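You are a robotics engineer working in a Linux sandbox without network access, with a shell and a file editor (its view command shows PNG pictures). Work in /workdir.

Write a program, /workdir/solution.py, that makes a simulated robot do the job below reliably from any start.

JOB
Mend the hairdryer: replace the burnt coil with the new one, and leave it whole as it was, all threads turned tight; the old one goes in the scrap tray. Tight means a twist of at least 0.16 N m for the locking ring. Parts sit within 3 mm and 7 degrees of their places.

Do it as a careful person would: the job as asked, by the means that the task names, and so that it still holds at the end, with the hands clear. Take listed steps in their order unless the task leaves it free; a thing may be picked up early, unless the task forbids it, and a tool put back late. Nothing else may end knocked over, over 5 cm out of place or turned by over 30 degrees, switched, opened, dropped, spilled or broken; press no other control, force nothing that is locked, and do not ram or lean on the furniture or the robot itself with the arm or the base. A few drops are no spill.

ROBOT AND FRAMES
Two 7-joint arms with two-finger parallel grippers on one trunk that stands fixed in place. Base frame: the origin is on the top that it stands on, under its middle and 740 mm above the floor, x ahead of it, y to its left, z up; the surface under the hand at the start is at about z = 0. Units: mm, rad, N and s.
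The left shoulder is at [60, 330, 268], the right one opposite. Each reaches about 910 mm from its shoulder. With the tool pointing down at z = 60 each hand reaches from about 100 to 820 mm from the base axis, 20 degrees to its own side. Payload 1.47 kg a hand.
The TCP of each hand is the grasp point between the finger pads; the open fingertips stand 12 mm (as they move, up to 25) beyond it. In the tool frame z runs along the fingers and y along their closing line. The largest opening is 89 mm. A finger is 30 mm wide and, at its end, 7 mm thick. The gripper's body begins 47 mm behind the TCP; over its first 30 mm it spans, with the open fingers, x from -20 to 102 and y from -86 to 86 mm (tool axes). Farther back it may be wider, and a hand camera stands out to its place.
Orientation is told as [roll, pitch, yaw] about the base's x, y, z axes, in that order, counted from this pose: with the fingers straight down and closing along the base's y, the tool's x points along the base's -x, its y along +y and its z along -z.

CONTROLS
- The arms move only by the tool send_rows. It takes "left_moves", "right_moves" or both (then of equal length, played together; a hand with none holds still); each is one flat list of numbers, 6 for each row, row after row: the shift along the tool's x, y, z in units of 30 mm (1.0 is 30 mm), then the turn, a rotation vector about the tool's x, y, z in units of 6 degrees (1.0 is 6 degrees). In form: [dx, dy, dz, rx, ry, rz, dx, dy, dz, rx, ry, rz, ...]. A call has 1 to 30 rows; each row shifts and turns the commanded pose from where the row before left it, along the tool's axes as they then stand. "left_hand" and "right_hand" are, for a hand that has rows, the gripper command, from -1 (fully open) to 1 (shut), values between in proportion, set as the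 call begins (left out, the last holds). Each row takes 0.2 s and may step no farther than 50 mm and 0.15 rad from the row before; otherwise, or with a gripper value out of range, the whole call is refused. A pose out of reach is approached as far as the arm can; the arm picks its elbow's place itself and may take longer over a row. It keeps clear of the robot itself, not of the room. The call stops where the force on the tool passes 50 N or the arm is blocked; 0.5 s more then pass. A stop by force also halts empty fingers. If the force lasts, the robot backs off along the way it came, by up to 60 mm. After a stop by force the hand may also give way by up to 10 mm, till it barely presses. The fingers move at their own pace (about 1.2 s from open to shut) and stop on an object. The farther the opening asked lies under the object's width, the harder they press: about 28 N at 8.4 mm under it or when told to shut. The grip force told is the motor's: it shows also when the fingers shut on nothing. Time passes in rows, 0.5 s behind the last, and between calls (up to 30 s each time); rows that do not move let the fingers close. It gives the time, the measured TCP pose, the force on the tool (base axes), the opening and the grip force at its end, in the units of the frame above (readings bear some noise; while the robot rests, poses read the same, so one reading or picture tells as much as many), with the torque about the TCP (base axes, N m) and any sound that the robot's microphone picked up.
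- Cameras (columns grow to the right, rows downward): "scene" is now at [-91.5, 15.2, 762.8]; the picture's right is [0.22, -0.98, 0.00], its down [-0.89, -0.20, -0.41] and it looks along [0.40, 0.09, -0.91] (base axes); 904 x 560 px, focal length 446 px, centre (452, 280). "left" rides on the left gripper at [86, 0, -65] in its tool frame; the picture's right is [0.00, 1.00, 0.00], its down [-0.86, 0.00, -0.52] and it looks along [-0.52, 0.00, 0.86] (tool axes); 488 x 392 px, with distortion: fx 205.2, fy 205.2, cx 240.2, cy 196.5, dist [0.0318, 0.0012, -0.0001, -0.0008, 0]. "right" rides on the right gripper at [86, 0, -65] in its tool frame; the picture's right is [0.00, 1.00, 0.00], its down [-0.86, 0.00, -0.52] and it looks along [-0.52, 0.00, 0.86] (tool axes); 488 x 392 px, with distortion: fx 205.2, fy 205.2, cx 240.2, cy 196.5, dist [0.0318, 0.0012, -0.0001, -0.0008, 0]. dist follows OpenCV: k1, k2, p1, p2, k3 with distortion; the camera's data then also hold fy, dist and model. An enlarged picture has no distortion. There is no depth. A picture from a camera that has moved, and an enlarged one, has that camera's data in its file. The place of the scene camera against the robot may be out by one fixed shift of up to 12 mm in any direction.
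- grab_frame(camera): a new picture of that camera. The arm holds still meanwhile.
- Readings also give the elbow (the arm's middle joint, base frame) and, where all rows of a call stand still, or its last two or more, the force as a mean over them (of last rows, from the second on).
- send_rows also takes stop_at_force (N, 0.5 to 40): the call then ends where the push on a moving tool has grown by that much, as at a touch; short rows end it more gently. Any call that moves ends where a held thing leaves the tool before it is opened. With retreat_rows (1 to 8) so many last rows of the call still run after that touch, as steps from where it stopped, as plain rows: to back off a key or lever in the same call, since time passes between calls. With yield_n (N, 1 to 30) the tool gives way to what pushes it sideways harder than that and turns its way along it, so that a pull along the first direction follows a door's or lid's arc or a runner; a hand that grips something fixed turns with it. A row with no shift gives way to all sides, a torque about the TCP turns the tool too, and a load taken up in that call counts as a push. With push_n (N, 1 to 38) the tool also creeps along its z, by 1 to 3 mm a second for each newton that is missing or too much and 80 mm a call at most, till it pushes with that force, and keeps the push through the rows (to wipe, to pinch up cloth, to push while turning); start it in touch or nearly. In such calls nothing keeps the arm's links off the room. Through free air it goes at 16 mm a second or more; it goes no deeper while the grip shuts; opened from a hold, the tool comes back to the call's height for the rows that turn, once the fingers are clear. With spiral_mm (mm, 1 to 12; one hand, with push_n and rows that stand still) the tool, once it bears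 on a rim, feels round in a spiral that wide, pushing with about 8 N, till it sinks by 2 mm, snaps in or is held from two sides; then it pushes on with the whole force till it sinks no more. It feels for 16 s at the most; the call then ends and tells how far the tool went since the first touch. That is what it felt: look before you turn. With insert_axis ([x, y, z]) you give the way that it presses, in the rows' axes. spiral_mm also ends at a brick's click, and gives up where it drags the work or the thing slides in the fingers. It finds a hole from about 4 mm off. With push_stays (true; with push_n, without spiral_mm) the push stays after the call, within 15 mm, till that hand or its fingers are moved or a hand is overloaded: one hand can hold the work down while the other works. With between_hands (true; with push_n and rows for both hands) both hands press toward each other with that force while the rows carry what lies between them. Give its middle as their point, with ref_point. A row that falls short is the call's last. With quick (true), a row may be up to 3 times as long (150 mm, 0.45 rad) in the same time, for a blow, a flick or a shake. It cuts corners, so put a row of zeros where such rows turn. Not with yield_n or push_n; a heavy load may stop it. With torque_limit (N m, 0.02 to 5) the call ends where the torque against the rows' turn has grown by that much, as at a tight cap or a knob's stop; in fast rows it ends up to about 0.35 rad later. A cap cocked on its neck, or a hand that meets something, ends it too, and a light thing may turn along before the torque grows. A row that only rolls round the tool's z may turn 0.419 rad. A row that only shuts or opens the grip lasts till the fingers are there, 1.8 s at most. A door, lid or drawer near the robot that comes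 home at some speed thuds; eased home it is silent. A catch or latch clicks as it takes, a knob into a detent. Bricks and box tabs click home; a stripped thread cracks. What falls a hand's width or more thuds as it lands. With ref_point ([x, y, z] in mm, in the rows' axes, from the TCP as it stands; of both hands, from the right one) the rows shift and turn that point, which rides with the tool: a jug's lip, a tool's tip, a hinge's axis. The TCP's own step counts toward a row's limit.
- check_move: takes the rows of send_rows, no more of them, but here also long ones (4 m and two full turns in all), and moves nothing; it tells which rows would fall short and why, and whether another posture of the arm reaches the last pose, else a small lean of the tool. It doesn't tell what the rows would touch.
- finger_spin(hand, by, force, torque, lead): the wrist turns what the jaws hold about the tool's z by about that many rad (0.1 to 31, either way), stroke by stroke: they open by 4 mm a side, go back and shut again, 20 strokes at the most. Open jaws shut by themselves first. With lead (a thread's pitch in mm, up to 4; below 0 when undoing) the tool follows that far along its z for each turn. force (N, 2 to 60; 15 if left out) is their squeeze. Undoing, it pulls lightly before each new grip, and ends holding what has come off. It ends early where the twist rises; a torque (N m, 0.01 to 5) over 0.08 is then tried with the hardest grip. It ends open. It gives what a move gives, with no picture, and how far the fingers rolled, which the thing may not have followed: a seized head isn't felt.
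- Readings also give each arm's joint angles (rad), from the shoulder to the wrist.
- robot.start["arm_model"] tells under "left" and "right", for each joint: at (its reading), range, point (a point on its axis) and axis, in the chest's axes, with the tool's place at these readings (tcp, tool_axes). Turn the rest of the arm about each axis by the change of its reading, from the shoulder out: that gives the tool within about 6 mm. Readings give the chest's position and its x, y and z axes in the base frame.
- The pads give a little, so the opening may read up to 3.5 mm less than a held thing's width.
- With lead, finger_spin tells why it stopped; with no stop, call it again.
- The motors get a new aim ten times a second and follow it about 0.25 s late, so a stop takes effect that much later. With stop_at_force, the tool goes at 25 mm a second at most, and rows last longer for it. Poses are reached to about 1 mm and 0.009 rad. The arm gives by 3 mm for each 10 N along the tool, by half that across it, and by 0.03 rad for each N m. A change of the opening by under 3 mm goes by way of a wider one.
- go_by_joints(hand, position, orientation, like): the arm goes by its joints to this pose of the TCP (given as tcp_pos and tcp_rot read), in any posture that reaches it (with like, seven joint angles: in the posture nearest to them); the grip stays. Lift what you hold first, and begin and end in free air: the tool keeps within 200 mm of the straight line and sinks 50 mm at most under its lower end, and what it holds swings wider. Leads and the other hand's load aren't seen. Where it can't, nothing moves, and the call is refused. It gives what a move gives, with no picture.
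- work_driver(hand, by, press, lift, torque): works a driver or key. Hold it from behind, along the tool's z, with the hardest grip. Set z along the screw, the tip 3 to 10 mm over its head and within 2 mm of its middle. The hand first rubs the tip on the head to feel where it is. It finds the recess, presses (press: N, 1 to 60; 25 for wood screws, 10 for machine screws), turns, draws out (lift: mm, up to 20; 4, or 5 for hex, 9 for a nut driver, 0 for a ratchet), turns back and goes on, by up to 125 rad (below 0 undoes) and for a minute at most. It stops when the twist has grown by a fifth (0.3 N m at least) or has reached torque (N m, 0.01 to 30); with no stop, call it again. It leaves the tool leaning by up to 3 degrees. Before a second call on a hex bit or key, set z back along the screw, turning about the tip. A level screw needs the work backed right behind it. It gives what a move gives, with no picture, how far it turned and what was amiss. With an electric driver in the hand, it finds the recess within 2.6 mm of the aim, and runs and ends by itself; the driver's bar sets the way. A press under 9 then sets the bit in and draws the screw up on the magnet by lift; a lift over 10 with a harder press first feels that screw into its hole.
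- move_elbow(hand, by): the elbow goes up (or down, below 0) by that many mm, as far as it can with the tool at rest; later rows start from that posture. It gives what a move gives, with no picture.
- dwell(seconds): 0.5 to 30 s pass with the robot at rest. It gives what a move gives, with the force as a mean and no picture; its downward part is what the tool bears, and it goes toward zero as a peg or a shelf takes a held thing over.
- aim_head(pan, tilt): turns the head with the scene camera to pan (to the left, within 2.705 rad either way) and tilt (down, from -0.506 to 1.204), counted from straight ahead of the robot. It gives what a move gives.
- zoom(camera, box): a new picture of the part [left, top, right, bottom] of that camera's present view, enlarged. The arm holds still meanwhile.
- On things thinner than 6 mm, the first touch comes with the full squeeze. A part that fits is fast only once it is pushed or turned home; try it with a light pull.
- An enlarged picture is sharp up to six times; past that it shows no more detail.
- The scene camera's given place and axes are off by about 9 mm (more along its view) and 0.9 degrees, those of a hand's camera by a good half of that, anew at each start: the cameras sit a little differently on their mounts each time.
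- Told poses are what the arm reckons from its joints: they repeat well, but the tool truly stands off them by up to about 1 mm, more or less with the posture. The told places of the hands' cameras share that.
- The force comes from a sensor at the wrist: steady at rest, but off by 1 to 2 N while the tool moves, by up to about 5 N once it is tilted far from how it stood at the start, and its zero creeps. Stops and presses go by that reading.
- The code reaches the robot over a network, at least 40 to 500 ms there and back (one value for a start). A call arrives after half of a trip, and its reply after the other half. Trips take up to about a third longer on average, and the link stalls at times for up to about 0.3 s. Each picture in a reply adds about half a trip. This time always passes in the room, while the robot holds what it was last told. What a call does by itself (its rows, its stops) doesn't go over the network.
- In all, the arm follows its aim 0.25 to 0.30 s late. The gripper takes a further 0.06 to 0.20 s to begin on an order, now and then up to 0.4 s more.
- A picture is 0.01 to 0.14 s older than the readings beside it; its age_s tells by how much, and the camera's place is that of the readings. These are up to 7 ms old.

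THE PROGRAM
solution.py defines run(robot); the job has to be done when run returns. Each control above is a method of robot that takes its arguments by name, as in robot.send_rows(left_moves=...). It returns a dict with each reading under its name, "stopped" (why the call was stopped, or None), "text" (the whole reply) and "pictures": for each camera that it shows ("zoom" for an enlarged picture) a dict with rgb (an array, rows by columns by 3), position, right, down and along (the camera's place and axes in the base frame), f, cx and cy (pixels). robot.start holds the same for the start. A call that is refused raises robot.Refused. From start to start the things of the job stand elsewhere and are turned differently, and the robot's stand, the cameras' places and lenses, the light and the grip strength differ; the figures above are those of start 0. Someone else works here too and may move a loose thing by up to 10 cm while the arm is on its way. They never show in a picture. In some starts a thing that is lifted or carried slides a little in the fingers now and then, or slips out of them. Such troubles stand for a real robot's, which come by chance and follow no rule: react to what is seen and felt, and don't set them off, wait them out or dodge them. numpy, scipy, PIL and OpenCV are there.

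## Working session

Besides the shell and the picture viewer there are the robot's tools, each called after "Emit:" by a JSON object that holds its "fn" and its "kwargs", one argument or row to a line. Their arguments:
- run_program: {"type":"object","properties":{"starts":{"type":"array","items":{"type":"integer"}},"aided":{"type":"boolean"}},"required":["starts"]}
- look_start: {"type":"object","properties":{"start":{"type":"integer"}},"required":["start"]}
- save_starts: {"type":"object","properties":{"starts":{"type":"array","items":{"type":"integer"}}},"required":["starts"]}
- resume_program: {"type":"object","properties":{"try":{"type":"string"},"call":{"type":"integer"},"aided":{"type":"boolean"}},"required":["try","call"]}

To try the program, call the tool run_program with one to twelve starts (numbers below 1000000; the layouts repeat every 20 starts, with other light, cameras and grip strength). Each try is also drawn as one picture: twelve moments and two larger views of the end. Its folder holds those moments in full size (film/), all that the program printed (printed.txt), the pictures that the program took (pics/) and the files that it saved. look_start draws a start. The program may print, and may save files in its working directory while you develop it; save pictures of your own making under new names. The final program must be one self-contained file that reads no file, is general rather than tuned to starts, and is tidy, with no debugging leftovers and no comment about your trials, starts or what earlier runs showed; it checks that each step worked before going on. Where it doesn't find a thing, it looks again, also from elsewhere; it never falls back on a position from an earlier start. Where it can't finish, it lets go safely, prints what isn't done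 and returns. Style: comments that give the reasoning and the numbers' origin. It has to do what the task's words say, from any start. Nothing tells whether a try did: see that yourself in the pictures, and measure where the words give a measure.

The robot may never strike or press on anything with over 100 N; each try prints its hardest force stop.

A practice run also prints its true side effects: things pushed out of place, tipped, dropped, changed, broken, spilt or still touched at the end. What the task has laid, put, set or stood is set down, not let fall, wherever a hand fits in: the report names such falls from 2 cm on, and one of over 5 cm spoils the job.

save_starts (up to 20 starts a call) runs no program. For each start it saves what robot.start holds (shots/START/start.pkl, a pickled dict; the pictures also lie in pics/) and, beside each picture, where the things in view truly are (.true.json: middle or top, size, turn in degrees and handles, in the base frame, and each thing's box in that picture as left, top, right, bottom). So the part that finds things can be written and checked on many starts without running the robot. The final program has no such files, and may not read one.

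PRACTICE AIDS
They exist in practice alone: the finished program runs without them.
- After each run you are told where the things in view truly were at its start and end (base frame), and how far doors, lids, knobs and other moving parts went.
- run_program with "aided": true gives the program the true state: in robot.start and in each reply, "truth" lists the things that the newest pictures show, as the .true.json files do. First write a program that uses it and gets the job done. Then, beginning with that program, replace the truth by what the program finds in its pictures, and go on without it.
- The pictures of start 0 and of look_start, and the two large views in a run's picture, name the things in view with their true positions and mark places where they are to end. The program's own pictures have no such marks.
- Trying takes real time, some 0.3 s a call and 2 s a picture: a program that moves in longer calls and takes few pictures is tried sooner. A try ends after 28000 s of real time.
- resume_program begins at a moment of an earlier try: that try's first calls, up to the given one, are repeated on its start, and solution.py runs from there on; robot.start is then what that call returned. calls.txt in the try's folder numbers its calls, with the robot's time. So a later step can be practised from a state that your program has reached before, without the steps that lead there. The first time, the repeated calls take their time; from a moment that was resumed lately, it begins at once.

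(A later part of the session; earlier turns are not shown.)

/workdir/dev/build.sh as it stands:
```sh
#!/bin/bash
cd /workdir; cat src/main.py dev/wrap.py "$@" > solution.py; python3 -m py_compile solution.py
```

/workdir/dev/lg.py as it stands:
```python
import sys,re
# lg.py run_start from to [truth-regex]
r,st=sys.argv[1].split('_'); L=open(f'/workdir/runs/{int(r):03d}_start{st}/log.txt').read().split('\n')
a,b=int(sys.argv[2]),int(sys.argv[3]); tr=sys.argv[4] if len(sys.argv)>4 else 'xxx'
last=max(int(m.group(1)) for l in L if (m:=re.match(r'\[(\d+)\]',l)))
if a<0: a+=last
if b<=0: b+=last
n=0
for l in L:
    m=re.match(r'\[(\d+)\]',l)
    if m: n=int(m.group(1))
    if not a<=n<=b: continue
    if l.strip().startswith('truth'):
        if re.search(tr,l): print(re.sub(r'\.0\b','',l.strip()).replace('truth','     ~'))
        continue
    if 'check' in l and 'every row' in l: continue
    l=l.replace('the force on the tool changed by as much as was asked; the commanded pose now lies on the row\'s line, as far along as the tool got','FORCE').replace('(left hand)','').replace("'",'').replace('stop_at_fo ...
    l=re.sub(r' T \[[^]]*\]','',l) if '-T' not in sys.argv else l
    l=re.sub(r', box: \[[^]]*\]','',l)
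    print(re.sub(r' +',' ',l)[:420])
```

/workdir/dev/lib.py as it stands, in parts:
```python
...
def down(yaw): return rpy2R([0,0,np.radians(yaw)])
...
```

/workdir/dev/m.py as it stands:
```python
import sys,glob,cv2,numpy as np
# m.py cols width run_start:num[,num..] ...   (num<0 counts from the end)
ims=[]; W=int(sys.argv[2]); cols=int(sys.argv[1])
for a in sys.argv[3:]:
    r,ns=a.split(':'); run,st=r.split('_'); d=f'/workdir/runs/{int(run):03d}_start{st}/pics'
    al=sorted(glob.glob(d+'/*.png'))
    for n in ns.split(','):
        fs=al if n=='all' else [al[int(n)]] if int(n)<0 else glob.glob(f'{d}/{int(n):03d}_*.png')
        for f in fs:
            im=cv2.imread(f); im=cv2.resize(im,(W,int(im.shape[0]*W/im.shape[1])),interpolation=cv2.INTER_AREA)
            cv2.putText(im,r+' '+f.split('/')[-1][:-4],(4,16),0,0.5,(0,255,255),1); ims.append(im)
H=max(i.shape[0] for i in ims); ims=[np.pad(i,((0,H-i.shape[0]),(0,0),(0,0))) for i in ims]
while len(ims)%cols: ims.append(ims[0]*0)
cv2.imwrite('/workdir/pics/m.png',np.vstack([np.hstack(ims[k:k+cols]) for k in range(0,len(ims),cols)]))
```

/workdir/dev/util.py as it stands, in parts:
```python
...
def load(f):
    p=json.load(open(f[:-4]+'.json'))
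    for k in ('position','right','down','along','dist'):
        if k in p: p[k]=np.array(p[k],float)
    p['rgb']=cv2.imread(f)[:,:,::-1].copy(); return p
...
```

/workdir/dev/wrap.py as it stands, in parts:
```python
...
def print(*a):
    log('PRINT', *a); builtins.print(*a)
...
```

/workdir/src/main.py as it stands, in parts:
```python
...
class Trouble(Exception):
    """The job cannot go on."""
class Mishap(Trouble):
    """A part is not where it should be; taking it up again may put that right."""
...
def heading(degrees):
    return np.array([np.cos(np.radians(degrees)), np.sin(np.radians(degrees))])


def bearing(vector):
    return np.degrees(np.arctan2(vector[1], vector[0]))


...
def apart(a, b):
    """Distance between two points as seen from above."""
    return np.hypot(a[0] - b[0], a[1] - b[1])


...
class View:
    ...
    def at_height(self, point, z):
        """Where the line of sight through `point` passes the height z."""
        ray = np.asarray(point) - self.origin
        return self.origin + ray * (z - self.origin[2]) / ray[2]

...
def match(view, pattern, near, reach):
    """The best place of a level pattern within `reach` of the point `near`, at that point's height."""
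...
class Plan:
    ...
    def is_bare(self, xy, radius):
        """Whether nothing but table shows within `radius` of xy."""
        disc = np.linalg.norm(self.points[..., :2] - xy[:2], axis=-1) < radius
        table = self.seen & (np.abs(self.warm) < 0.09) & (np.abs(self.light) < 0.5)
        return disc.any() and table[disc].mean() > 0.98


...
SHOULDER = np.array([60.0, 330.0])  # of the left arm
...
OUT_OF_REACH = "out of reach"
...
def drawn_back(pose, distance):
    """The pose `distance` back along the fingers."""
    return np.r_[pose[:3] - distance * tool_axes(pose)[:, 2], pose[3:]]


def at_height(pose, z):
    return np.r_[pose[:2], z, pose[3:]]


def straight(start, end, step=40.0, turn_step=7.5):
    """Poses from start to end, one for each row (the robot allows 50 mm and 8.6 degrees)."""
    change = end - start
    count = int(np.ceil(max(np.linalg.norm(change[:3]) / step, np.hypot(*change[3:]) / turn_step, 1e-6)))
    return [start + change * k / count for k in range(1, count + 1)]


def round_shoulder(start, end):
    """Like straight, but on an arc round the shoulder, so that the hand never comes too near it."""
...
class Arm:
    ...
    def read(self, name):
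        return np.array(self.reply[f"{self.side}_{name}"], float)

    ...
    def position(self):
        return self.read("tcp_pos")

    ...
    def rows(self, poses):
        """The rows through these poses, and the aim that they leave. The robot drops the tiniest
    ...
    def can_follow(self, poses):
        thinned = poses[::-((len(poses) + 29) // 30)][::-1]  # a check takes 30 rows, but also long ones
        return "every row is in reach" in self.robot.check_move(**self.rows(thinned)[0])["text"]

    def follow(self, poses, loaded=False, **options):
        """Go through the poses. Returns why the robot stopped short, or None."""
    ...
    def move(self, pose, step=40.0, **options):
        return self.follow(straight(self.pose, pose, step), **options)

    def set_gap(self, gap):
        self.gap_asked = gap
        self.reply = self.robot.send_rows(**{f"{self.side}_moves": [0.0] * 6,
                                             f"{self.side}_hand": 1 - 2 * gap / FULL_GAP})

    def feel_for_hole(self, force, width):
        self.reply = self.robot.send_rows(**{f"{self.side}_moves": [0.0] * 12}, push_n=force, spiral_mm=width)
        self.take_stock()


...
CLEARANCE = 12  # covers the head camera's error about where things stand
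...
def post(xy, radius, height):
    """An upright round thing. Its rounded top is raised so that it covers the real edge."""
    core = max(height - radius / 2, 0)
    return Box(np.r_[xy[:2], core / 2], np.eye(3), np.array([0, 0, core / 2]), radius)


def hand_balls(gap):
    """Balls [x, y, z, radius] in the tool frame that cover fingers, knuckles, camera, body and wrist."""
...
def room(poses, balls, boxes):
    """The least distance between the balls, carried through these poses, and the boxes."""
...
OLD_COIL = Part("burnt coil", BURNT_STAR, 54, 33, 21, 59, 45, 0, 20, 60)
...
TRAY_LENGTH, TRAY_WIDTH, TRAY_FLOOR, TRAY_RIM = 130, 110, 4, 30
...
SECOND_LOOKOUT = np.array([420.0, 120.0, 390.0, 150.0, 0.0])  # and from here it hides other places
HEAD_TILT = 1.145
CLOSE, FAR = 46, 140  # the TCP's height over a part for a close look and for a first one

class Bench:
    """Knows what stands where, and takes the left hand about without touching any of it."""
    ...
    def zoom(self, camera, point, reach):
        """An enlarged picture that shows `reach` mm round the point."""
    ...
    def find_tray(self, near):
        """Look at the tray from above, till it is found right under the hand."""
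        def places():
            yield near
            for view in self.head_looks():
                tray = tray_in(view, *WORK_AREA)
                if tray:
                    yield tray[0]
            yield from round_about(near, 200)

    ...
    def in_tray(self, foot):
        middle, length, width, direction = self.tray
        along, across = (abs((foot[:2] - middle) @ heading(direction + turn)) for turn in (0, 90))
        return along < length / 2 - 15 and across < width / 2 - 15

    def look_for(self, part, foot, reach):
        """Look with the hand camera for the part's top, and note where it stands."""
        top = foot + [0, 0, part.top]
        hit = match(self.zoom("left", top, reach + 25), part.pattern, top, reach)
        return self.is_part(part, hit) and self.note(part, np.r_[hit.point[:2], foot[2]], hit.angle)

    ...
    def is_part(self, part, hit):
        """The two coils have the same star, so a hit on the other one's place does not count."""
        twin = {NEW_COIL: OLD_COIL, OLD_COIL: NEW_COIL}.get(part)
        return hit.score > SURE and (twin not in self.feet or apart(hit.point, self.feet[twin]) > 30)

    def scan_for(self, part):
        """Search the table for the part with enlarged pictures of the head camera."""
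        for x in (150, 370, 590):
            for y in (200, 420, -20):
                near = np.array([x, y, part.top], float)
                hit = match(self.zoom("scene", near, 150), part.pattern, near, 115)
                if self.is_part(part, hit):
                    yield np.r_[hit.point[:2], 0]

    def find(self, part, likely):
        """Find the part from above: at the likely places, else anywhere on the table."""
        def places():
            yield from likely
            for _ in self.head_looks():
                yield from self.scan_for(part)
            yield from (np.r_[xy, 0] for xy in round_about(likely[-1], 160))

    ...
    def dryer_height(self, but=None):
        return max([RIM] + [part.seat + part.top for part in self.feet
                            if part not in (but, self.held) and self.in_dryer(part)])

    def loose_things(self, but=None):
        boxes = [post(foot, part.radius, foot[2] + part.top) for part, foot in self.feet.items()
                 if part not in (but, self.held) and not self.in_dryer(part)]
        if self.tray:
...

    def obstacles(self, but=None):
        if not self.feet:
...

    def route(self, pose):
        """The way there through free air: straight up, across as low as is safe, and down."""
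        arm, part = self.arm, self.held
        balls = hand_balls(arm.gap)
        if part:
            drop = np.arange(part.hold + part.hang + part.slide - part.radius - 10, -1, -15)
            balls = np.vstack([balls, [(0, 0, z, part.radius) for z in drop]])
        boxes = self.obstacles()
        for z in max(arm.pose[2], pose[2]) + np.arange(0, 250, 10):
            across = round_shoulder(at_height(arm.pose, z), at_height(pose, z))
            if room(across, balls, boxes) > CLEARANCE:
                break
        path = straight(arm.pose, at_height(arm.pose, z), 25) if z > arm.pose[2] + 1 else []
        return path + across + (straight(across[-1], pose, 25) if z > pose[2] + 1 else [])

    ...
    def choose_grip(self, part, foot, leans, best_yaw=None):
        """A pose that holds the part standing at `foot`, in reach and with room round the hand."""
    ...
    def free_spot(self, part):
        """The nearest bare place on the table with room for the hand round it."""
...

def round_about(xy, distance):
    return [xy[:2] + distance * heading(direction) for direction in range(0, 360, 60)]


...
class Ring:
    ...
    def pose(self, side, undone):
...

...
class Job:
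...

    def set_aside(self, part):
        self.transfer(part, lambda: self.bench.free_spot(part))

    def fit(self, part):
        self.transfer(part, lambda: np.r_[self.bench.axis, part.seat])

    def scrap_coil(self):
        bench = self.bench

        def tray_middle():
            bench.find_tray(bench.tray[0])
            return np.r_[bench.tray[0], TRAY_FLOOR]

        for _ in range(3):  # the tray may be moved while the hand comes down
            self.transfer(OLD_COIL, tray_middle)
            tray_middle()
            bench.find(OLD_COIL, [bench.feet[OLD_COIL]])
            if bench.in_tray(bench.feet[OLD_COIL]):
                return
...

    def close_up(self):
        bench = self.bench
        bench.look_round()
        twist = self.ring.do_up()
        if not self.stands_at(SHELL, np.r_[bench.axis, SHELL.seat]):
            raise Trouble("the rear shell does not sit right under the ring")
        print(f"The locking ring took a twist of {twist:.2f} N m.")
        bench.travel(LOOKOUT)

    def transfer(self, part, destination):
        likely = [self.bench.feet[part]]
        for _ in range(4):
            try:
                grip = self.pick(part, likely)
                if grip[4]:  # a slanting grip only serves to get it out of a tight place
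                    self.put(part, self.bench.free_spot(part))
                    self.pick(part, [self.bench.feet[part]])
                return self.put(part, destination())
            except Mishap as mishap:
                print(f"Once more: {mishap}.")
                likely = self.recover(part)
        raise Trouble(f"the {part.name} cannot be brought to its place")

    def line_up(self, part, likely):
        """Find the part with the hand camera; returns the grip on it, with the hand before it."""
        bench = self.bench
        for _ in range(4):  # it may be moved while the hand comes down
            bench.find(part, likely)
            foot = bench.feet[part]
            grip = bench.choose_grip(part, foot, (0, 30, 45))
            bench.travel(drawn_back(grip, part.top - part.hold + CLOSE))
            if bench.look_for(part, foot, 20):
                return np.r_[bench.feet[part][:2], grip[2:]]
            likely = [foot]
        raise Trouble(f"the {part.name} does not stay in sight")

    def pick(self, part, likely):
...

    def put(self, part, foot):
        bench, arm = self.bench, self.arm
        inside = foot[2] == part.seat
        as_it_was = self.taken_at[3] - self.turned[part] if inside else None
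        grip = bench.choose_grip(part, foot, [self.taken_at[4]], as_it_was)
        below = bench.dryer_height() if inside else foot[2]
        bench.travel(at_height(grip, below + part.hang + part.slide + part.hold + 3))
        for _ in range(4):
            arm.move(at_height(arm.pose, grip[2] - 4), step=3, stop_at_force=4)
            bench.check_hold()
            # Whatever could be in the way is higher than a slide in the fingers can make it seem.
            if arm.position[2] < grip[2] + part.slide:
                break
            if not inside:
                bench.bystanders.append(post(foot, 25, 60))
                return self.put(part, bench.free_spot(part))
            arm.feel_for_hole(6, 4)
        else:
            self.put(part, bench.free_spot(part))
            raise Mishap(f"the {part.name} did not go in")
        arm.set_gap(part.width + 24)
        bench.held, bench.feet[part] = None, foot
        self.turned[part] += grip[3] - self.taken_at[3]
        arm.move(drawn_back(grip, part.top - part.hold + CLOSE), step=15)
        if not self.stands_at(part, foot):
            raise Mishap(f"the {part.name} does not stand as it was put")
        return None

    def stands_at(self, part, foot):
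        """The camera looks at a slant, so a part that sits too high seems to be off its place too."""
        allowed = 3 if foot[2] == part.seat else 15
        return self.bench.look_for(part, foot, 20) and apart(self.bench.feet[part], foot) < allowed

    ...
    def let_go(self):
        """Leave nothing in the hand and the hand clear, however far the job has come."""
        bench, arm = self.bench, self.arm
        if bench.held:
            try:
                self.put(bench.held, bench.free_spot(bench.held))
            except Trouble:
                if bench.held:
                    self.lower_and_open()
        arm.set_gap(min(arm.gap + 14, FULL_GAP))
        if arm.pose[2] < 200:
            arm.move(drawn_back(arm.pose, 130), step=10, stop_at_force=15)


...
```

Emit:
{"fn": "run_program", "kwargs": {
  "starts": [0,1,2,3],
  "aided": true
}}

```text
start 0: the program ran to its end; ended at 201 s after 522 calls; force stops 0; side effects: none; picture: runs/024_start0/film.png
truly, at the start (base frame, mm): coil middle [162.0, 265.0, 27.0], turned -152.0 degrees; rear shell middle [315.0, 279.0, 114.0], turned -135.0 degrees; locking ring middle [315.0, 279.0, 74.0], turned -135.0 degrees; scrap top [150.0, 32.0, 4.0], turned 53.0 degrees; leaflet middle [438.0, -40.0, 133.0], turned -127.0 degrees; jam pot middle [350.0, 583.0, 18.0], turned -149.0 degrees; scrap tray middle [150.0, 32.0, 15.0], turned 53.0 degrees
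truly, at the end (base frame, mm): coil middle [162.0, 265.0, 27.0], turned -152.0 degrees; rear shell middle [315.0, 279.0, 114.0], turned -135.0 degrees; locking ring middle [315.0, 279.0, 74.0], turned -135.0 degrees; scrap top [150.0, 32.0, 4.0], turned 53.0 degrees; scrap tray middle [150.0, 32.0, 15.0], turned 53.0 degrees; leaflet middle [438.0, -40.0, 133.0], turned -127.0 degrees

start 1: the program ran to its end; ended at 94 s after 522 calls; force stops 0; side effects: none; picture: runs/024_start1/film.png
truly, at the start (base frame, mm): coil middle [91.0, 150.0, 27.0], turned -108.0 degrees; rear shell middle [350.0, 173.0, 114.0], turned -135.0 degrees; locking ring middle [350.0, 173.0, 74.0], turned -135.0 degrees; scrap top [235.0, -58.0, 4.0], turned -25.0 degrees; leaflet middle [562.0, -34.0, 133.0], turned -135.0 degrees; scrap tray middle [235.0, -58.0, 15.0], turned -25.0 degrees; jam pot middle [385.0, 477.0, 18.0], turned -149.0 degrees
truly, at the end (base frame, mm): coil middle [91.0, 150.0, 27.0], turned -108.0 degrees; rear shell middle [350.0, 173.0, 114.0], turned -135.0 degrees; locking ring middle [350.0, 173.0, 74.0], turned -135.0 degrees; scrap top [235.0, -58.0, 4.0], turned -25.0 degrees; scrap tray middle [235.0, -58.0, 15.0], turned -25.0 degrees; leaflet middle [562.0, -34.0, 133.0], turned -135.0 degrees; jam pot middle [385.0, 477.0, 18.0], turned -149.0 degrees

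start 2: the program ran to its end; ended at 102 s after 522 calls; force stops 0; side effects: none; picture: runs/024_start2/film.png
truly, at the start (base frame, mm): coil middle [221.0, 133.0, 27.0], turned -88.0 degrees; rear shell middle [421.0, 244.0, 114.0], turned -135.0 degrees; locking ring middle [421.0, 244.0, 74.0], turned -135.0 degrees; scrap top [305.0, 16.0, 4.0], turned 150.0 degrees; leaflet middle [511.0, -63.0, 133.0], turned -132.0 degrees; scrap tray middle [305.0, 16.0, 15.0], turned 150.0 degrees; jam pot middle [456.0, 548.0, 18.0], turned -149.0 degrees
truly, at the end (base frame, mm): coil middle [221.0, 133.0, 27.0], turned -88.0 degrees; rear shell middle [421.0, 244.0, 114.0], turned -135.0 degrees; locking ring middle [421.0, 244.0, 74.0], turned -135.0 degrees; scrap top [305.0, 16.0, 4.0], turned 150.0 degrees; scrap tray middle [305.0, 16.0, 15.0], turned 150.0 degrees; leaflet middle [511.0, -63.0, 133.0], turned -132.0 degrees

start 3: the program ran to its end; ended at 57 s after 495 calls; force stops 0; side effects: none; picture: runs/024_start3/film.png
truly, at the start (base frame, mm): coil middle [278.0, 34.0, 27.0], turned 180.0 degrees; rear shell middle [385.0, 209.0, 114.0], turned -135.0 degrees; locking ring middle [385.0, 209.0, 74.0], turned -135.0 degrees; scrap top [166.0, -110.0, 4.0], turned -135.0 degrees; jam pot middle [421.0, 513.0, 18.0], turned -149.0 degrees; leaflet middle [588.0, -21.0, 133.0], turned -148.0 degrees; scrap tray middle [166.0, -110.0, 15.0], turned -135.0 degrees
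truly, at the end (base frame, mm): coil middle [278.0, 34.0, 27.0], turned 180.0 degrees; rear shell middle [385.0, 209.0, 114.0], turned -135.0 degrees; locking ring middle [385.0, 209.0, 74.0], turned -135.0 degrees; scrap top [166.0, -110.0, 4.0], turned -135.0 degrees; scrap tray middle [166.0, -110.0, 15.0], turned -135.0 degrees; leaflet middle [588.0, -21.0, 133.0], turned -148.0 degrees
```

```bash
cd /workdir && cat > dev/r1.py <<'E'
import pickle,glob,re,collections,numpy as np
R=[r for f in sorted(glob.glob('/workdir/runs/024_*/reach.pkl')) for r in pickle.load(open(f,'rb'))]
if __name__=='__main__':
    print(len(R), max(r[5] for r in R))
    D={(r[0],r[1],r[2],r[3]):r[6] for r in R}
    def ch(t):
        if t is None: return ' '
        if 'every row' in t: return 'o'
        if 'body' in t: return '.'
        if 'other arm' in t: return ','
        if 'joint' in t: return 'j'
        return '?'
    for lean in (0,30,45):
        print('lean',lean,'   twists -120..120; columns x=-20..220')
        for y in range(340,-181,-40):
            print(f'{y:5d} ',' | '.join(''.join(ch(D.get((x,y,lean,t))) for t in range(-120,121,30)) for x in range(-20,221,40)))
E
python3 dev/r1.py; python3 dev/m.py 2 600 24_0:-1,-2
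```

```text
2025 24
lean 0    twists -120..120; columns x=-20..220
  340            |           |           |           |           | ......... | jjjjjjjjj
  300            |           |           |           |           | ......... | ooooooooo
  260  ......... |           |           |           | ......... | j.jjjjj.j | ooooooooo
  220  ..j.j.... | ......... | ......... | ......... | j.jjjj..j | ooooooooo | ooooooooo
  180  oooooooo. | jjjjjjjjj | jjjjjjjjj | jjjjjjjjj | ooooooooo | ooooooooo | ooooooooo
  140  ooooooooo | ooooooooo | ooooooooo | ooooooooo | ooooooooo | ooooooooo | ooooooooo
  100  ooo...ooo | ooo..oooo | ooo.ooooo | ooooooooo | ooooooooo | ooooooooo | ooooooooo
   60            |           | ........o | ooooooooo | ooooooooo | ooooooooo | ooooooooo
   20            |           |           | o.ooooooo | ooooooooo | ooooooooo | ooooooooo
  -20            |           |           | .oooooooo | ooooooooo | ooooooooo | ooooooooo
  -60            |           | .....oo.. | .oooooooo | ooooooooo | ooooooooo | ooooooooo
 -100  ......... | oooo,,ooo | ooooooooo | ooo,ooooo | ooooooooo | ooooooooo | ooooooooo
 -140  oo,o,,oo, | o,o,,,o,o | ooo,,oooo | oo,,ooooo | ooooooooo | ooooooooo | ooooooooo
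 -180  ,,,,,,,,, | ,,,,,,,,, | ,,,,,,,,, | ,o,,,,,oo | o,,,ooooo | ooooooooo | ooooooooo
lean 30    twists -120..120; columns x=-20..220
  340            |           |           |           |           | ...ooo... | .ooooooo.
  300            |           |           |           |           | ...ooo... | .ooooooo.
  260  ......... |           |           |           | ....o.... | .oooooo.. | joooooooj
  220  ..ooooo.. | ...ooo... | ...oooo.. | ..ooooo.. | .oooooo.. | joooooooj | jooooooo.
  180  .ooo..ooj | .ooo.ooo. | .ooooooo. | .ooooooo. | joooooooj | jooooooo. | ooooooooo
  140  .oo...ooo | joo..ooo. | joo.oooo. | .ooooooo. | ooooooooo | ooooooooo | ooooooooo
  100  oo......o | oo.....oo | oo..ooooo | oo.oooooo | ooooooooo | ooooooooo | ooooooooo
   60            |           | ........o | o..oooooo | o.ooooooo | ooooooooo | ooooooooo
   20            |           |           | o...ooooo | o.ooooooo | ooooooooo | ooooooooo
  -20            |           |           | ..o.ooooo | .oooooooo | ooooooooo | ooooooooo
  -60            |           | ...,,oo.. | ..o,ooooo | .oooooooo | ooooooooo | ooooooooo
 -100  ...o,,,o. | ..o,,,oo. | ..o,,oooo | .o,,,oooo | oo,,ooooo | ooooooooo | oooo,oooo
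 -140  ..,,,,,,o | ..,,,,,oo | .,,,,,ooo | oo,,,oooo | oo,,ooooo | oo,o,,ooo | oo,,,,ooo
 -180  .,,,,,,,, | .,,,,,,,o | ,,,,,,,oo | ,,,,,,ooo | o,,,,,,oo | o,,,,,,oo | o,,,,,ooo
lean 45    twists -120..120; columns x=-20..220
  340            |           |           |           |           | ....o.... | .ooooooo.
  300            |           |           |           |           | ...ooo... | .ooooooo.
  260  ......... |           |           |           | ....o.... | .oooooo.. | ooooooooo
  220  ..oo..oo. | ...o.o... | ....oo... | ..ooooo.. | .oooooo.. | .ooooooo. | ooooooooo
  180  .oo...ooo | .oo..ooo. | .o..oooo. | .o.ooooo. | ooooooooo | ooooooooo | ooooooooo
  140  oo....ooo | oo....ooo | oo...oooo | oo..ooooo | oo.oooooo | o.ooooooo | ooooooooo
  100  oo......o | o......oo | o.....ooo | o...ooooo | o..oooooo | o.ooooooo | ooooooooo
   60            |           | ........o | o..oooooo | o..oooooo | o.ooooooo | ooooooooo
   20            |           |           | ...,ooooo | ..ooooooo | ..ooooooo | ooooooooo
  -20            |           |           | ...,ooooo | ..o,ooooo | .o,oooooo | .oooooooo
  -60            |           | ...,,oo.. | ..o,,oooo | ..,,ooooo | .o,,ooooo | oo,o,oooo
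 -100  ...,,,,o. | ..o,,,oo. | ..o,,,ooo | ..,,,oooo | .o,,ooooo | .o,,.oooo | o,,o,oooo
 -140  ..o,,,,,o | .o,,,,,oo | .,,,,,ooo | .,,,,oooo | .,,,,,ooo | o,,,,oooo | o,,,,oooo
 -180  ..,,,,,,o | .,,,,,,,o | .,,,,,,oo | .,,,,,ooo | ,,,,,,ooo | o,,,,,ooo | o,.,,?ooo
```

View /workdir/runs/024_start0/film.png

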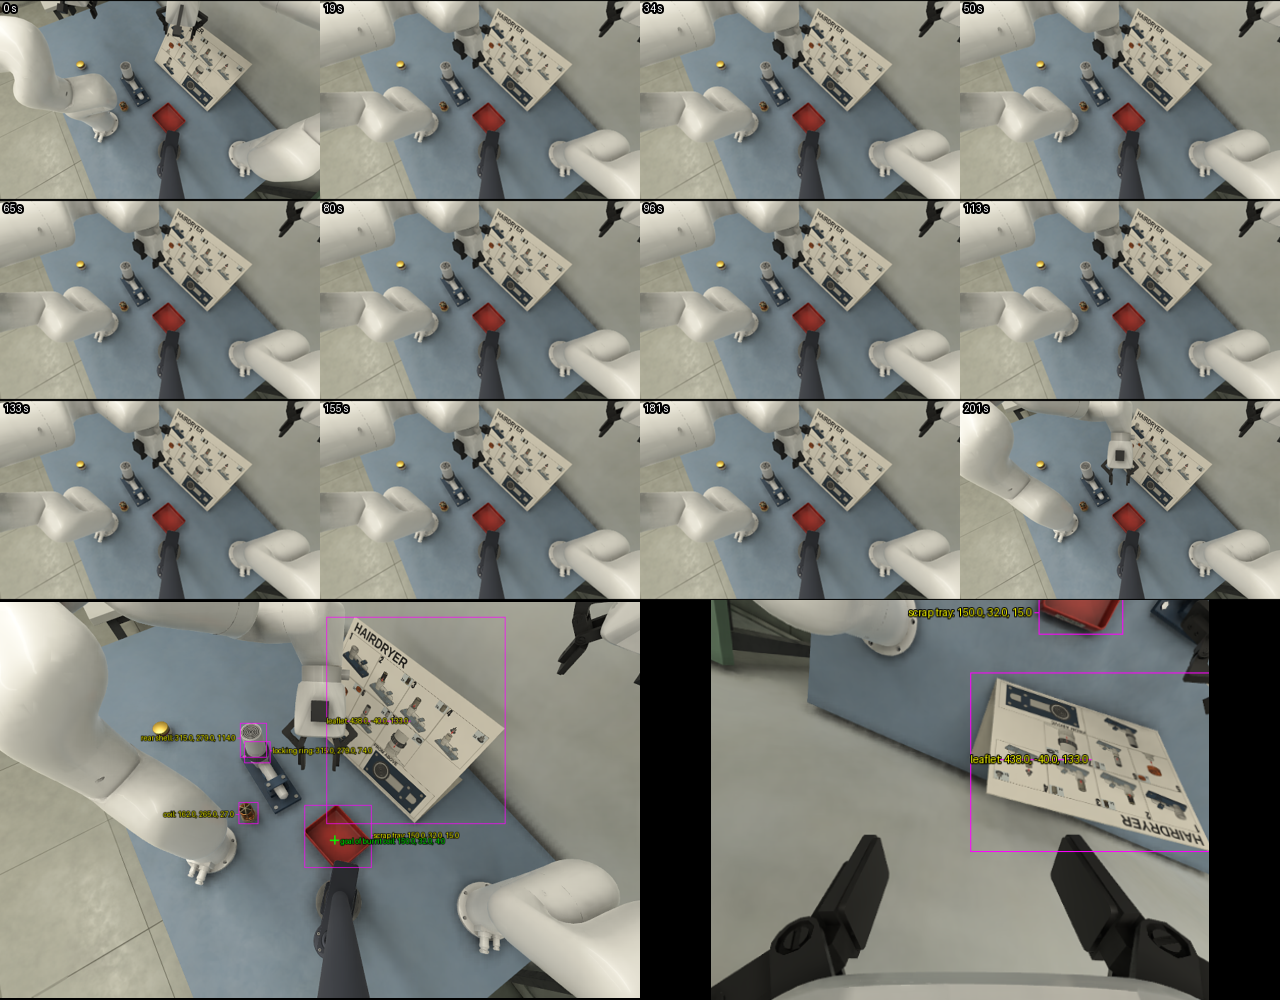

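```bash
cd /workdir && grep -n "" runs/023_start1/calls.txt | sed -n 148,160p | cut -c1-200; python3 dev/lg.py 23_10 1 400 | grep "fit/pick" | head -6 | cut -c1-160; cat > dev/e1.py <<'E'


def run(robot):
    bench = Bench(robot); arm = bench.arm
    def st(t): builtins.print(t, arm.position, arm.pose[3:], arm.read('joint angles'), arm.read('elbow'))
    st('start')
    p = arm.pose.copy()
    g = np.r_[90.66, 151.25, 59, p[3], 0]
    def chk(path): builtins.print('   check', len(path), robot.check_move(**arm.rows(path)[0])['text'][:200])
    up = at_height(g, 100)
    chk(straight(p, g, 25)); chk(straight(p, g, 5))
    builtins.print(arm.move(up, step=25)); st('up')
    chk(straight(arm.pose, g, 25)); chk(straight(arm.pose, g, 5))
    arm.reply = robot.move_elbow(hand='left', by=100); builtins.print(arm.reply['text'][:300]); st('elbow')
    chk(straight(arm.pose, g, 25)); chk(straight(arm.pose, g, 5))
    builtins.print(arm.move(at_height(g, 80), step=5)); st('down')
E
cat src/main.py dev/wrap.py dev/e1.py > solution.py
```

```text
148:148 252.3 s zoom
149:149 253.5 s send_rows
150:150 253.8 s check_move
151:151 256.1 s send_rows
152:152 256.3 s zoom
153:153 256.9 s check_move
154:154 259.0 s send_rows
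155:155 259.1 s zoom
156:156 260.1 s send_rows
157:157 260.9 s send_rows
158:158 261.8 s send_rows
159:159 262.6 s send_rows
160:160 263.5 s send_rows
[179] fit/pick/set_gap n=1 {g: -0.28} t=281.4 [ 59.3 -143.1 197.8] [ 0.1 0. 135. ] F [-0.1, 0.0, 0.1] gap 56.9 0.0 
[186] fit/pick n=1 t=289.2 [181.9 217.9 92.6] [ -0.1 -0.1 122.4] F [-0.8, 0.1, 0.3] gap 56.9 0.0 
[187] fit/pick n=7 {saf: 5} t=291.3 [182.5 217.2 59. ] [ -0.1 -0.1 122.4] F [-0.1, -0.2, 0.4] gap 56.9 0.0 
[188] fit/pick/set_gap n=1 {g: 0.51} t=292.7 [182.6 217.3 59. ] [ -0.2 -0.2 121.9] F [-0.4, 0.0, 0.3] gap 31.9 24.5 
[189] fit/pick n=4 {saf: 12} t=294.1 [181.7 217. 79.5] [ -0.1 -0.2 122. ] F [-0.1, 0.1, -0.5] gap 31.9 25.4 
[196] fit/pick/set_gap n=1 {g: -0.46} t=305.7 [278.4 173.3 145. ] [ 0.3 -0.2 174.2] F [-0.5, 0.4, 0.0] gap 64.8 0.1 
```

Emit:
{"fn": "resume_program", "kwargs": {
  "try": "023_start1",
  "call": 152,
  "aided": true
}}

```text
start 1: the program ran to its end; ended at 262 s after 9 calls; force stops 0; side effects: none; picture: runs/025_start1/film.png
truly, at the start (base frame, mm): coil middle [91.0, 150.0, 27.0], turned -108.0 degrees; rear shell middle [350.0, 173.0, 114.0], turned -135.0 degrees; locking ring middle [350.0, 173.0, 74.0], turned -135.0 degrees; scrap top [235.0, -58.0, 4.0], turned -25.0 degrees; leaflet middle [562.0, -34.0, 133.0], turned -135.0 degrees; scrap tray middle [235.0, -58.0, 15.0], turned -25.0 degrees; jam pot middle [385.0, 477.0, 18.0], turned -149.0 degrees
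truly, at the end (base frame, mm): coil middle [91.0, 150.0, 27.0], turned -108.0 degrees; heat shield middle [467.0, 145.0, 28.0], turned -130.0 degrees; fan motor middle [467.0, 145.0, 74.0], turned -128.0 degrees; fan wheel middle [467.0, 145.0, 89.0], turned -128.0 degrees; rear shell middle [408.0, 278.0, 39.0], turned -100.0 degrees; locking ring middle [408.0, 278.0, 9.0], turned -100.0 degrees; burnt coil middle [235.0, -58.0, 31.0], turned -172.0 degrees; scrap top [235.0, -58.0, 4.0], turned -25.0 degrees; scrap tray middle [235.0, -58.0, 15.0], turned -25.0 degrees; jam pot middle [385.0, 477.0, 18.0], turned -149.0 degrees
start [ 94.7 132.8 192.9] [100.1   -0.17] [ 0.76 -1.2   0.52  2.87  0.49  1.43 -0.5 ] [-145.1  487.2  417. ]
   check 6 every row is in reach
   check 28 every row is in reach
None
up [ 90.5 152.3 100.7] [100.1   0. ] [ 1.11 -1.1   0.43  3.16  0.43  1.09 -0.29] [-66.  536.1 443.1]
   check 2 left hand would fall short: row 1, 2 (row 1: the arm would meet the robot's body; short by 18.0 mm and 0.0 rad; another posture of the arm reaches the last pose)
   check 9 left hand would fall short: row 2, 3, 4, 5, 6, 7, 8, 9 (row 2: the arm would meet the robot's body; short by 4.0 mm and 0.0 rad; another posture of the arm reaches the last pose)
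clock: 260.1
left_tcp_pos: [90.9, 151.0, 100.5]
left_tcp_rot: [0.0, 0.0, 1.749]
left_wrist_force: [0.3, 0.1, 0.2]
left_ft_torque: [-0.02, 0.03, 0.0]
left_finger_gap: 57.3
left_grasp_force: 0.0
left_joint angles: [1.178, -1.072, 0.328, 3.157, 0.332, 1.056, -0.222]
left_elbow: [-44.9, 539.0, 452.1]
le
elbow [ 90.9 151.  100.5] [100.1   0. ] [ 1.18 -1.07  0.33  3.16  0.33  1.06 -0.22] [-44.9 539.  452.1]
   check 2 left hand would fall short: row 1, 2 (row 1: the arm would meet the robot's body; short by 17.0 mm and 0.0 rad; another posture of the arm reaches the last pose)
   check 9 left hand would fall short: row 2, 3, 4, 5, 6, 7, 8, 9 (row 2: the arm would meet the robot's body; short by 4.0 mm and 0.0 rad; another posture of the arm reaches the last pose)
out of reach
down [ 91.2 150.9  95. ] [100.1   0. ] [ 1.13 -1.06  0.41  3.16  0.41  1.04 -0.27] [-58.9 532.1 451.9]
```

```bash
cd /workdir && python3 - <<'E'
s=open('src/main.py').read()
a=s.index('    def route(self, pose):'); b=s.index('def round_about(')
s=s[:a]+'''    def route(self, pose, via=None):
        """The way there through free air: straight up, across as low as is safe, and down."""
        arm, part = self.arm, self.held
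        balls = hand_balls(arm.gap)
        if part:
            drop = np.arange(part.hold + part.hang + part.slide - part.radius - 10, -1, -15)
            balls = np.vstack([balls, [(0, 0, z, part.radius) for z in drop]])
        stations = [arm.pose] + ([] if via is None else [np.r_[via, (arm.pose + pose)[2:4] / 2, 0]]) + [pose]
        level = [p for start, end in zip(stations, stations[1:])
                 for p in round_shoulder(at_height(start, 0), at_height(end, 0))]
        boxes = self.obstacles()
        for z in max(arm.pose[2], pose[2]) + np.arange(0, 250, 10):
            across = [at_height(p, z) for p in level]
            if room(across, balls, boxes) > CLEARANCE:
                break
        path = straight(arm.pose, at_height(arm.pose, z), 25) if z > arm.pose[2] + 1 else []
        return path + across + (straight(across[-1], pose, 25) if z > pose[2] + 1 else [])

    def check_hold(self):
        if self.held and abs(self.arm.gap - self.held.width) > 2.5:
            raise Mishap(f"the {self.held.name} slipped from the fingers")

    def go(self, pose, onward=()):
        """Go there if the arm can, and could go on through `onward`. Returns whether it did."""
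        for via in (None, OPEN_MIDDLE):
            path = self.route(pose, via)
            if self.arm.can_follow(path + list(onward)):
                stop = self.arm.follow(path)
                self.check_hold()
                if not stop:
                    return True
                if stop != OUT_OF_REACH:
                    raise Trouble(f"the arm stopped on its way: {stop}")
        return False

    def travel(self, pose):
        """Go to a pose in the open, if need be by rising and turning to the middle of the table first."""
        halfway = np.r_[OPEN_MIDDLE, 300, 150, 0]
        if not (self.go(pose) or self.go(halfway) and self.go(pose)):
            raise Trouble("the arm finds no way")

    def hover(self, xy, z):
        """Bring the hand, fingers down, over xy. The camera looks toward the yaw, so where the robot's
        body is in the way it can also look from farther back."""
        middle = bearing(xy[:2] - SHOULDER) + 180  # of the wrist's range
        options = [(back + (abs(twist) + abs(middle + twist - self.arm.pose[3])) / 4,
                    np.r_[xy[:2] - back * heading(middle + twist), z, middle + twist, 0])
                   for back in (0, 60, 120) for twist in range(-120, 121, 40)]
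        balls, boxes = hand_balls(self.arm.gap), self.obstacles()
        return any(apart(pose, SHOULDER) > CRAMPED and room([pose], balls, boxes) > CLEARANCE and self.go(pose)
                   for _, pose in sorted(options, key=lambda option: option[0]))

    def grips(self, part, foot, leans, best_yaw):
        """Poses that hold the part standing at `foot`, those with most room round the hand first."""
        middle = bearing(foot[:2] - SHOULDER) + 180
        yaws = (middle if best_yaw is None else best_yaw) + np.arange(-360, 361, 15)
        balls = hand_balls(part.width + 24)
        boxes = self.loose_things(part) if foot[2] == part.seat else self.obstacles(part)
        options = []
        for lean in leans:
            for yaw in yaws[np.abs(yaws - middle) <= 125]:
                pose = np.r_[foot[:2], foot[2] + part.hold, yaw, lean]
                space = room([pose, drawn_back(pose, 50)], balls, boxes)
                cramp = max(CRAMPED - apart(drawn_back(pose, WRIST), SHOULDER), 0)
                as_wished = best_yaw is not None and round(yaw - best_yaw) % part.period == 0
                if space > -5:  # balls and boxes stand out from the real things by at least that
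                    options.append((min(space, 25) + 10 * as_wished - abs(yaw - middle) / 30 - lean - 3 * cramp,
                                    pose))
        return [pose for _, pose in sorted(options, key=lambda option: -option[0])]

    def approach(self, part, foot, leans, before, best_yaw=None):
        """Go to before(grip) for the best grip that can be reached; returns that grip, or None."""
        for grip in self.grips(part, foot, leans, best_yaw):
            beyond = at_height(grip, grip[2] - 6)
            # Near its limits the arm's posture counts, so the last stretch is checked again from there.
            if self.go(before(grip), [beyond]) and self.arm.can_follow(straight(self.arm.pose, beyond, 5)):
                return grip
        return None

    def free_spots(self, part):
        """Bare places on the table with room for the hand round them, the nearest first."""
        probe = np.zeros((1, 4))
        for distance in range(120, 300, 20):
            for side in sorted(range(-120, 121, 15), key=abs):
                spot = np.r_[self.axis + distance * heading(self.handle + 180 + side), 0]
                if (CRAMPED + 30 < apart(spot, SHOULDER) < 600 and self.table.is_bare(spot, 40)
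                        and room([np.r_[spot[:2], 30, 0, 0]], probe, self.obstacles(part)) > 85):
                    yield spot

    def tray_spots(self):
        """The middle of the tray as it stands now, and after that places on its most open side."""
        self.find_tray(self.tray[0])
        middle = self.tray[0]
        for shift in (0, 25):
            yield np.r_[middle + shift * heading(bearing(OPEN_MIDDLE - middle)), TRAY_FLOOR]


'''+s[b:]
s=s.replace('''HEAD_TILT = 1.145
''','''OPEN_MIDDLE = np.array([220.0, 50.0])  # by way of this place the hand gets round the head's mast
CRAMPED = 200  # with the wrist nearer to the shoulder than this, the elbow is folded nearly to its end
WRIST = 250  # how far it lies behind the TCP
HEAD_TILT = 1.145
''')
s=s.replace('''        for x in (150, 370, 590):
            for y in (200, 420, -20):
                near = np.array([x, y, part.top], float)
                hit = match(self.zoom("scene", near, 150), part.pattern, near, 115)
                if self.is_part(part, hit):
''','''        for y in (110, 330, -110, 550):
            for x in (90, 310, 530):
                near = np.array([x, y, part.top], float)
                hit = match(self.zoom("scene", near, 150), part.pattern, near, 115)
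                if self.is_part(part, hit):
''')
a=s.index('    def set_aside(self, part):'); b=s.index('    def close_up(self):')
s=s[:a]+'''    def set_aside(self, part):
        self.transfer(part, lambda: self.bench.free_spots(part))

    def fit(self, part):
        self.transfer(part, lambda: [np.r_[self.bench.axis, part.seat]])

    def scrap_coil(self):
        bench = self.bench
        for _ in range(3):  # the tray may be moved while the hand comes down
            self.transfer(OLD_COIL, bench.tray_spots)
            bench.find_tray(bench.tray[0])
            if not bench.look_for(OLD_COIL, bench.feet[OLD_COIL], 115):
                bench.find(OLD_COIL, [bench.feet[OLD_COIL]])
            if bench.in_tray(bench.feet[OLD_COIL]):
                return
        raise Trouble("the burnt coil does not end up in the tray")

'''+s[b:]
s=s.replace('''    def transfer(self, part, destination):
''','''    def transfer(self, part, places):
''').replace('''                    self.put(part, self.bench.free_spot(part))
                    self.pick(part, [self.bench.feet[part]])
                return self.put(part, destination())
''','''                    self.put(part, self.bench.free_spots(part))
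                    self.pick(part, [self.bench.feet[part]])
                return self.put(part, places())
''')
s=s.replace('''            grip = bench.choose_grip(part, foot, (0, 30, 45))
            bench.travel(drawn_back(grip, part.top - part.hold + CLOSE))
''','''            grip = bench.approach(part, foot, (0, 30, 45), lambda g: drawn_back(g, part.top - part.hold + CLOSE))
            if grip is None:
                raise Trouble(f"the {part.name} is out of reach")
''')
a=s.index('    def put(self, part, foot):'); b=s.index('    def stands_at(')
s=s[:a]+'''    def put(self, part, places):
        """Stand the held part at the first of these places that can be reached."""
        bench, arm = self.bench, self.arm
        for foot in places:
            inside = foot[2] == part.seat
            over = (bench.dryer_height() if inside else foot[2]) + part.hang + part.slide + part.hold + 3
            as_it_was = self.taken_at[3] - self.turned[part] if inside else None
            grip = bench.approach(part, foot, [self.taken_at[4]], lambda g: at_height(g, over), as_it_was)
            if grip is not None:
                break
        else:
            raise Trouble(f"there is no place in reach for the {part.name}")
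        if not self.lower(part, grip, inside):
            if not inside:
                bench.bystanders.append(post(foot, 25, 60))
            self.put(part, bench.free_spots(part))
            raise Mishap(f"the {part.name} met something on its way down")
        arm.set_gap(part.width + 24)
        bench.held, bench.feet[part] = None, foot
        self.turned[part] += grip[3] - self.taken_at[3]
        arm.move(drawn_back(grip, part.top - part.hold + CLOSE), step=15)
        if not self.stands_at(part, foot):
            raise Mishap(f"the {part.name} does not stand as it was put")

    def lower(self, part, grip, inside):
        """Go down till the part bears on something; returns whether that is where it should."""
        arm = self.arm
        for feels_left in range(3 * inside, -1, -1):
            arm.move(at_height(arm.pose, grip[2] - 4), step=3, stop_at_force=4)
            self.bench.check_hold()
            # Whatever could be in the way is higher than a slide in the fingers can make it seem.
            if arm.position[2] < grip[2] + part.slide:
                return True
            if feels_left:
                arm.feel_for_hole(6, 4)
        return False

'''+s[b:]
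s=s.replace("self.put(bench.held, bench.free_spot(bench.held))","self.put(bench.held, bench.free_spots(bench.held))")
open('src/main.py','w').write(s)
E
grep -n "free_spot(\|choose_grip" src/main.py; awk 'length>118' src/main.py; dev/build.sh
```

```text
(no output)
```

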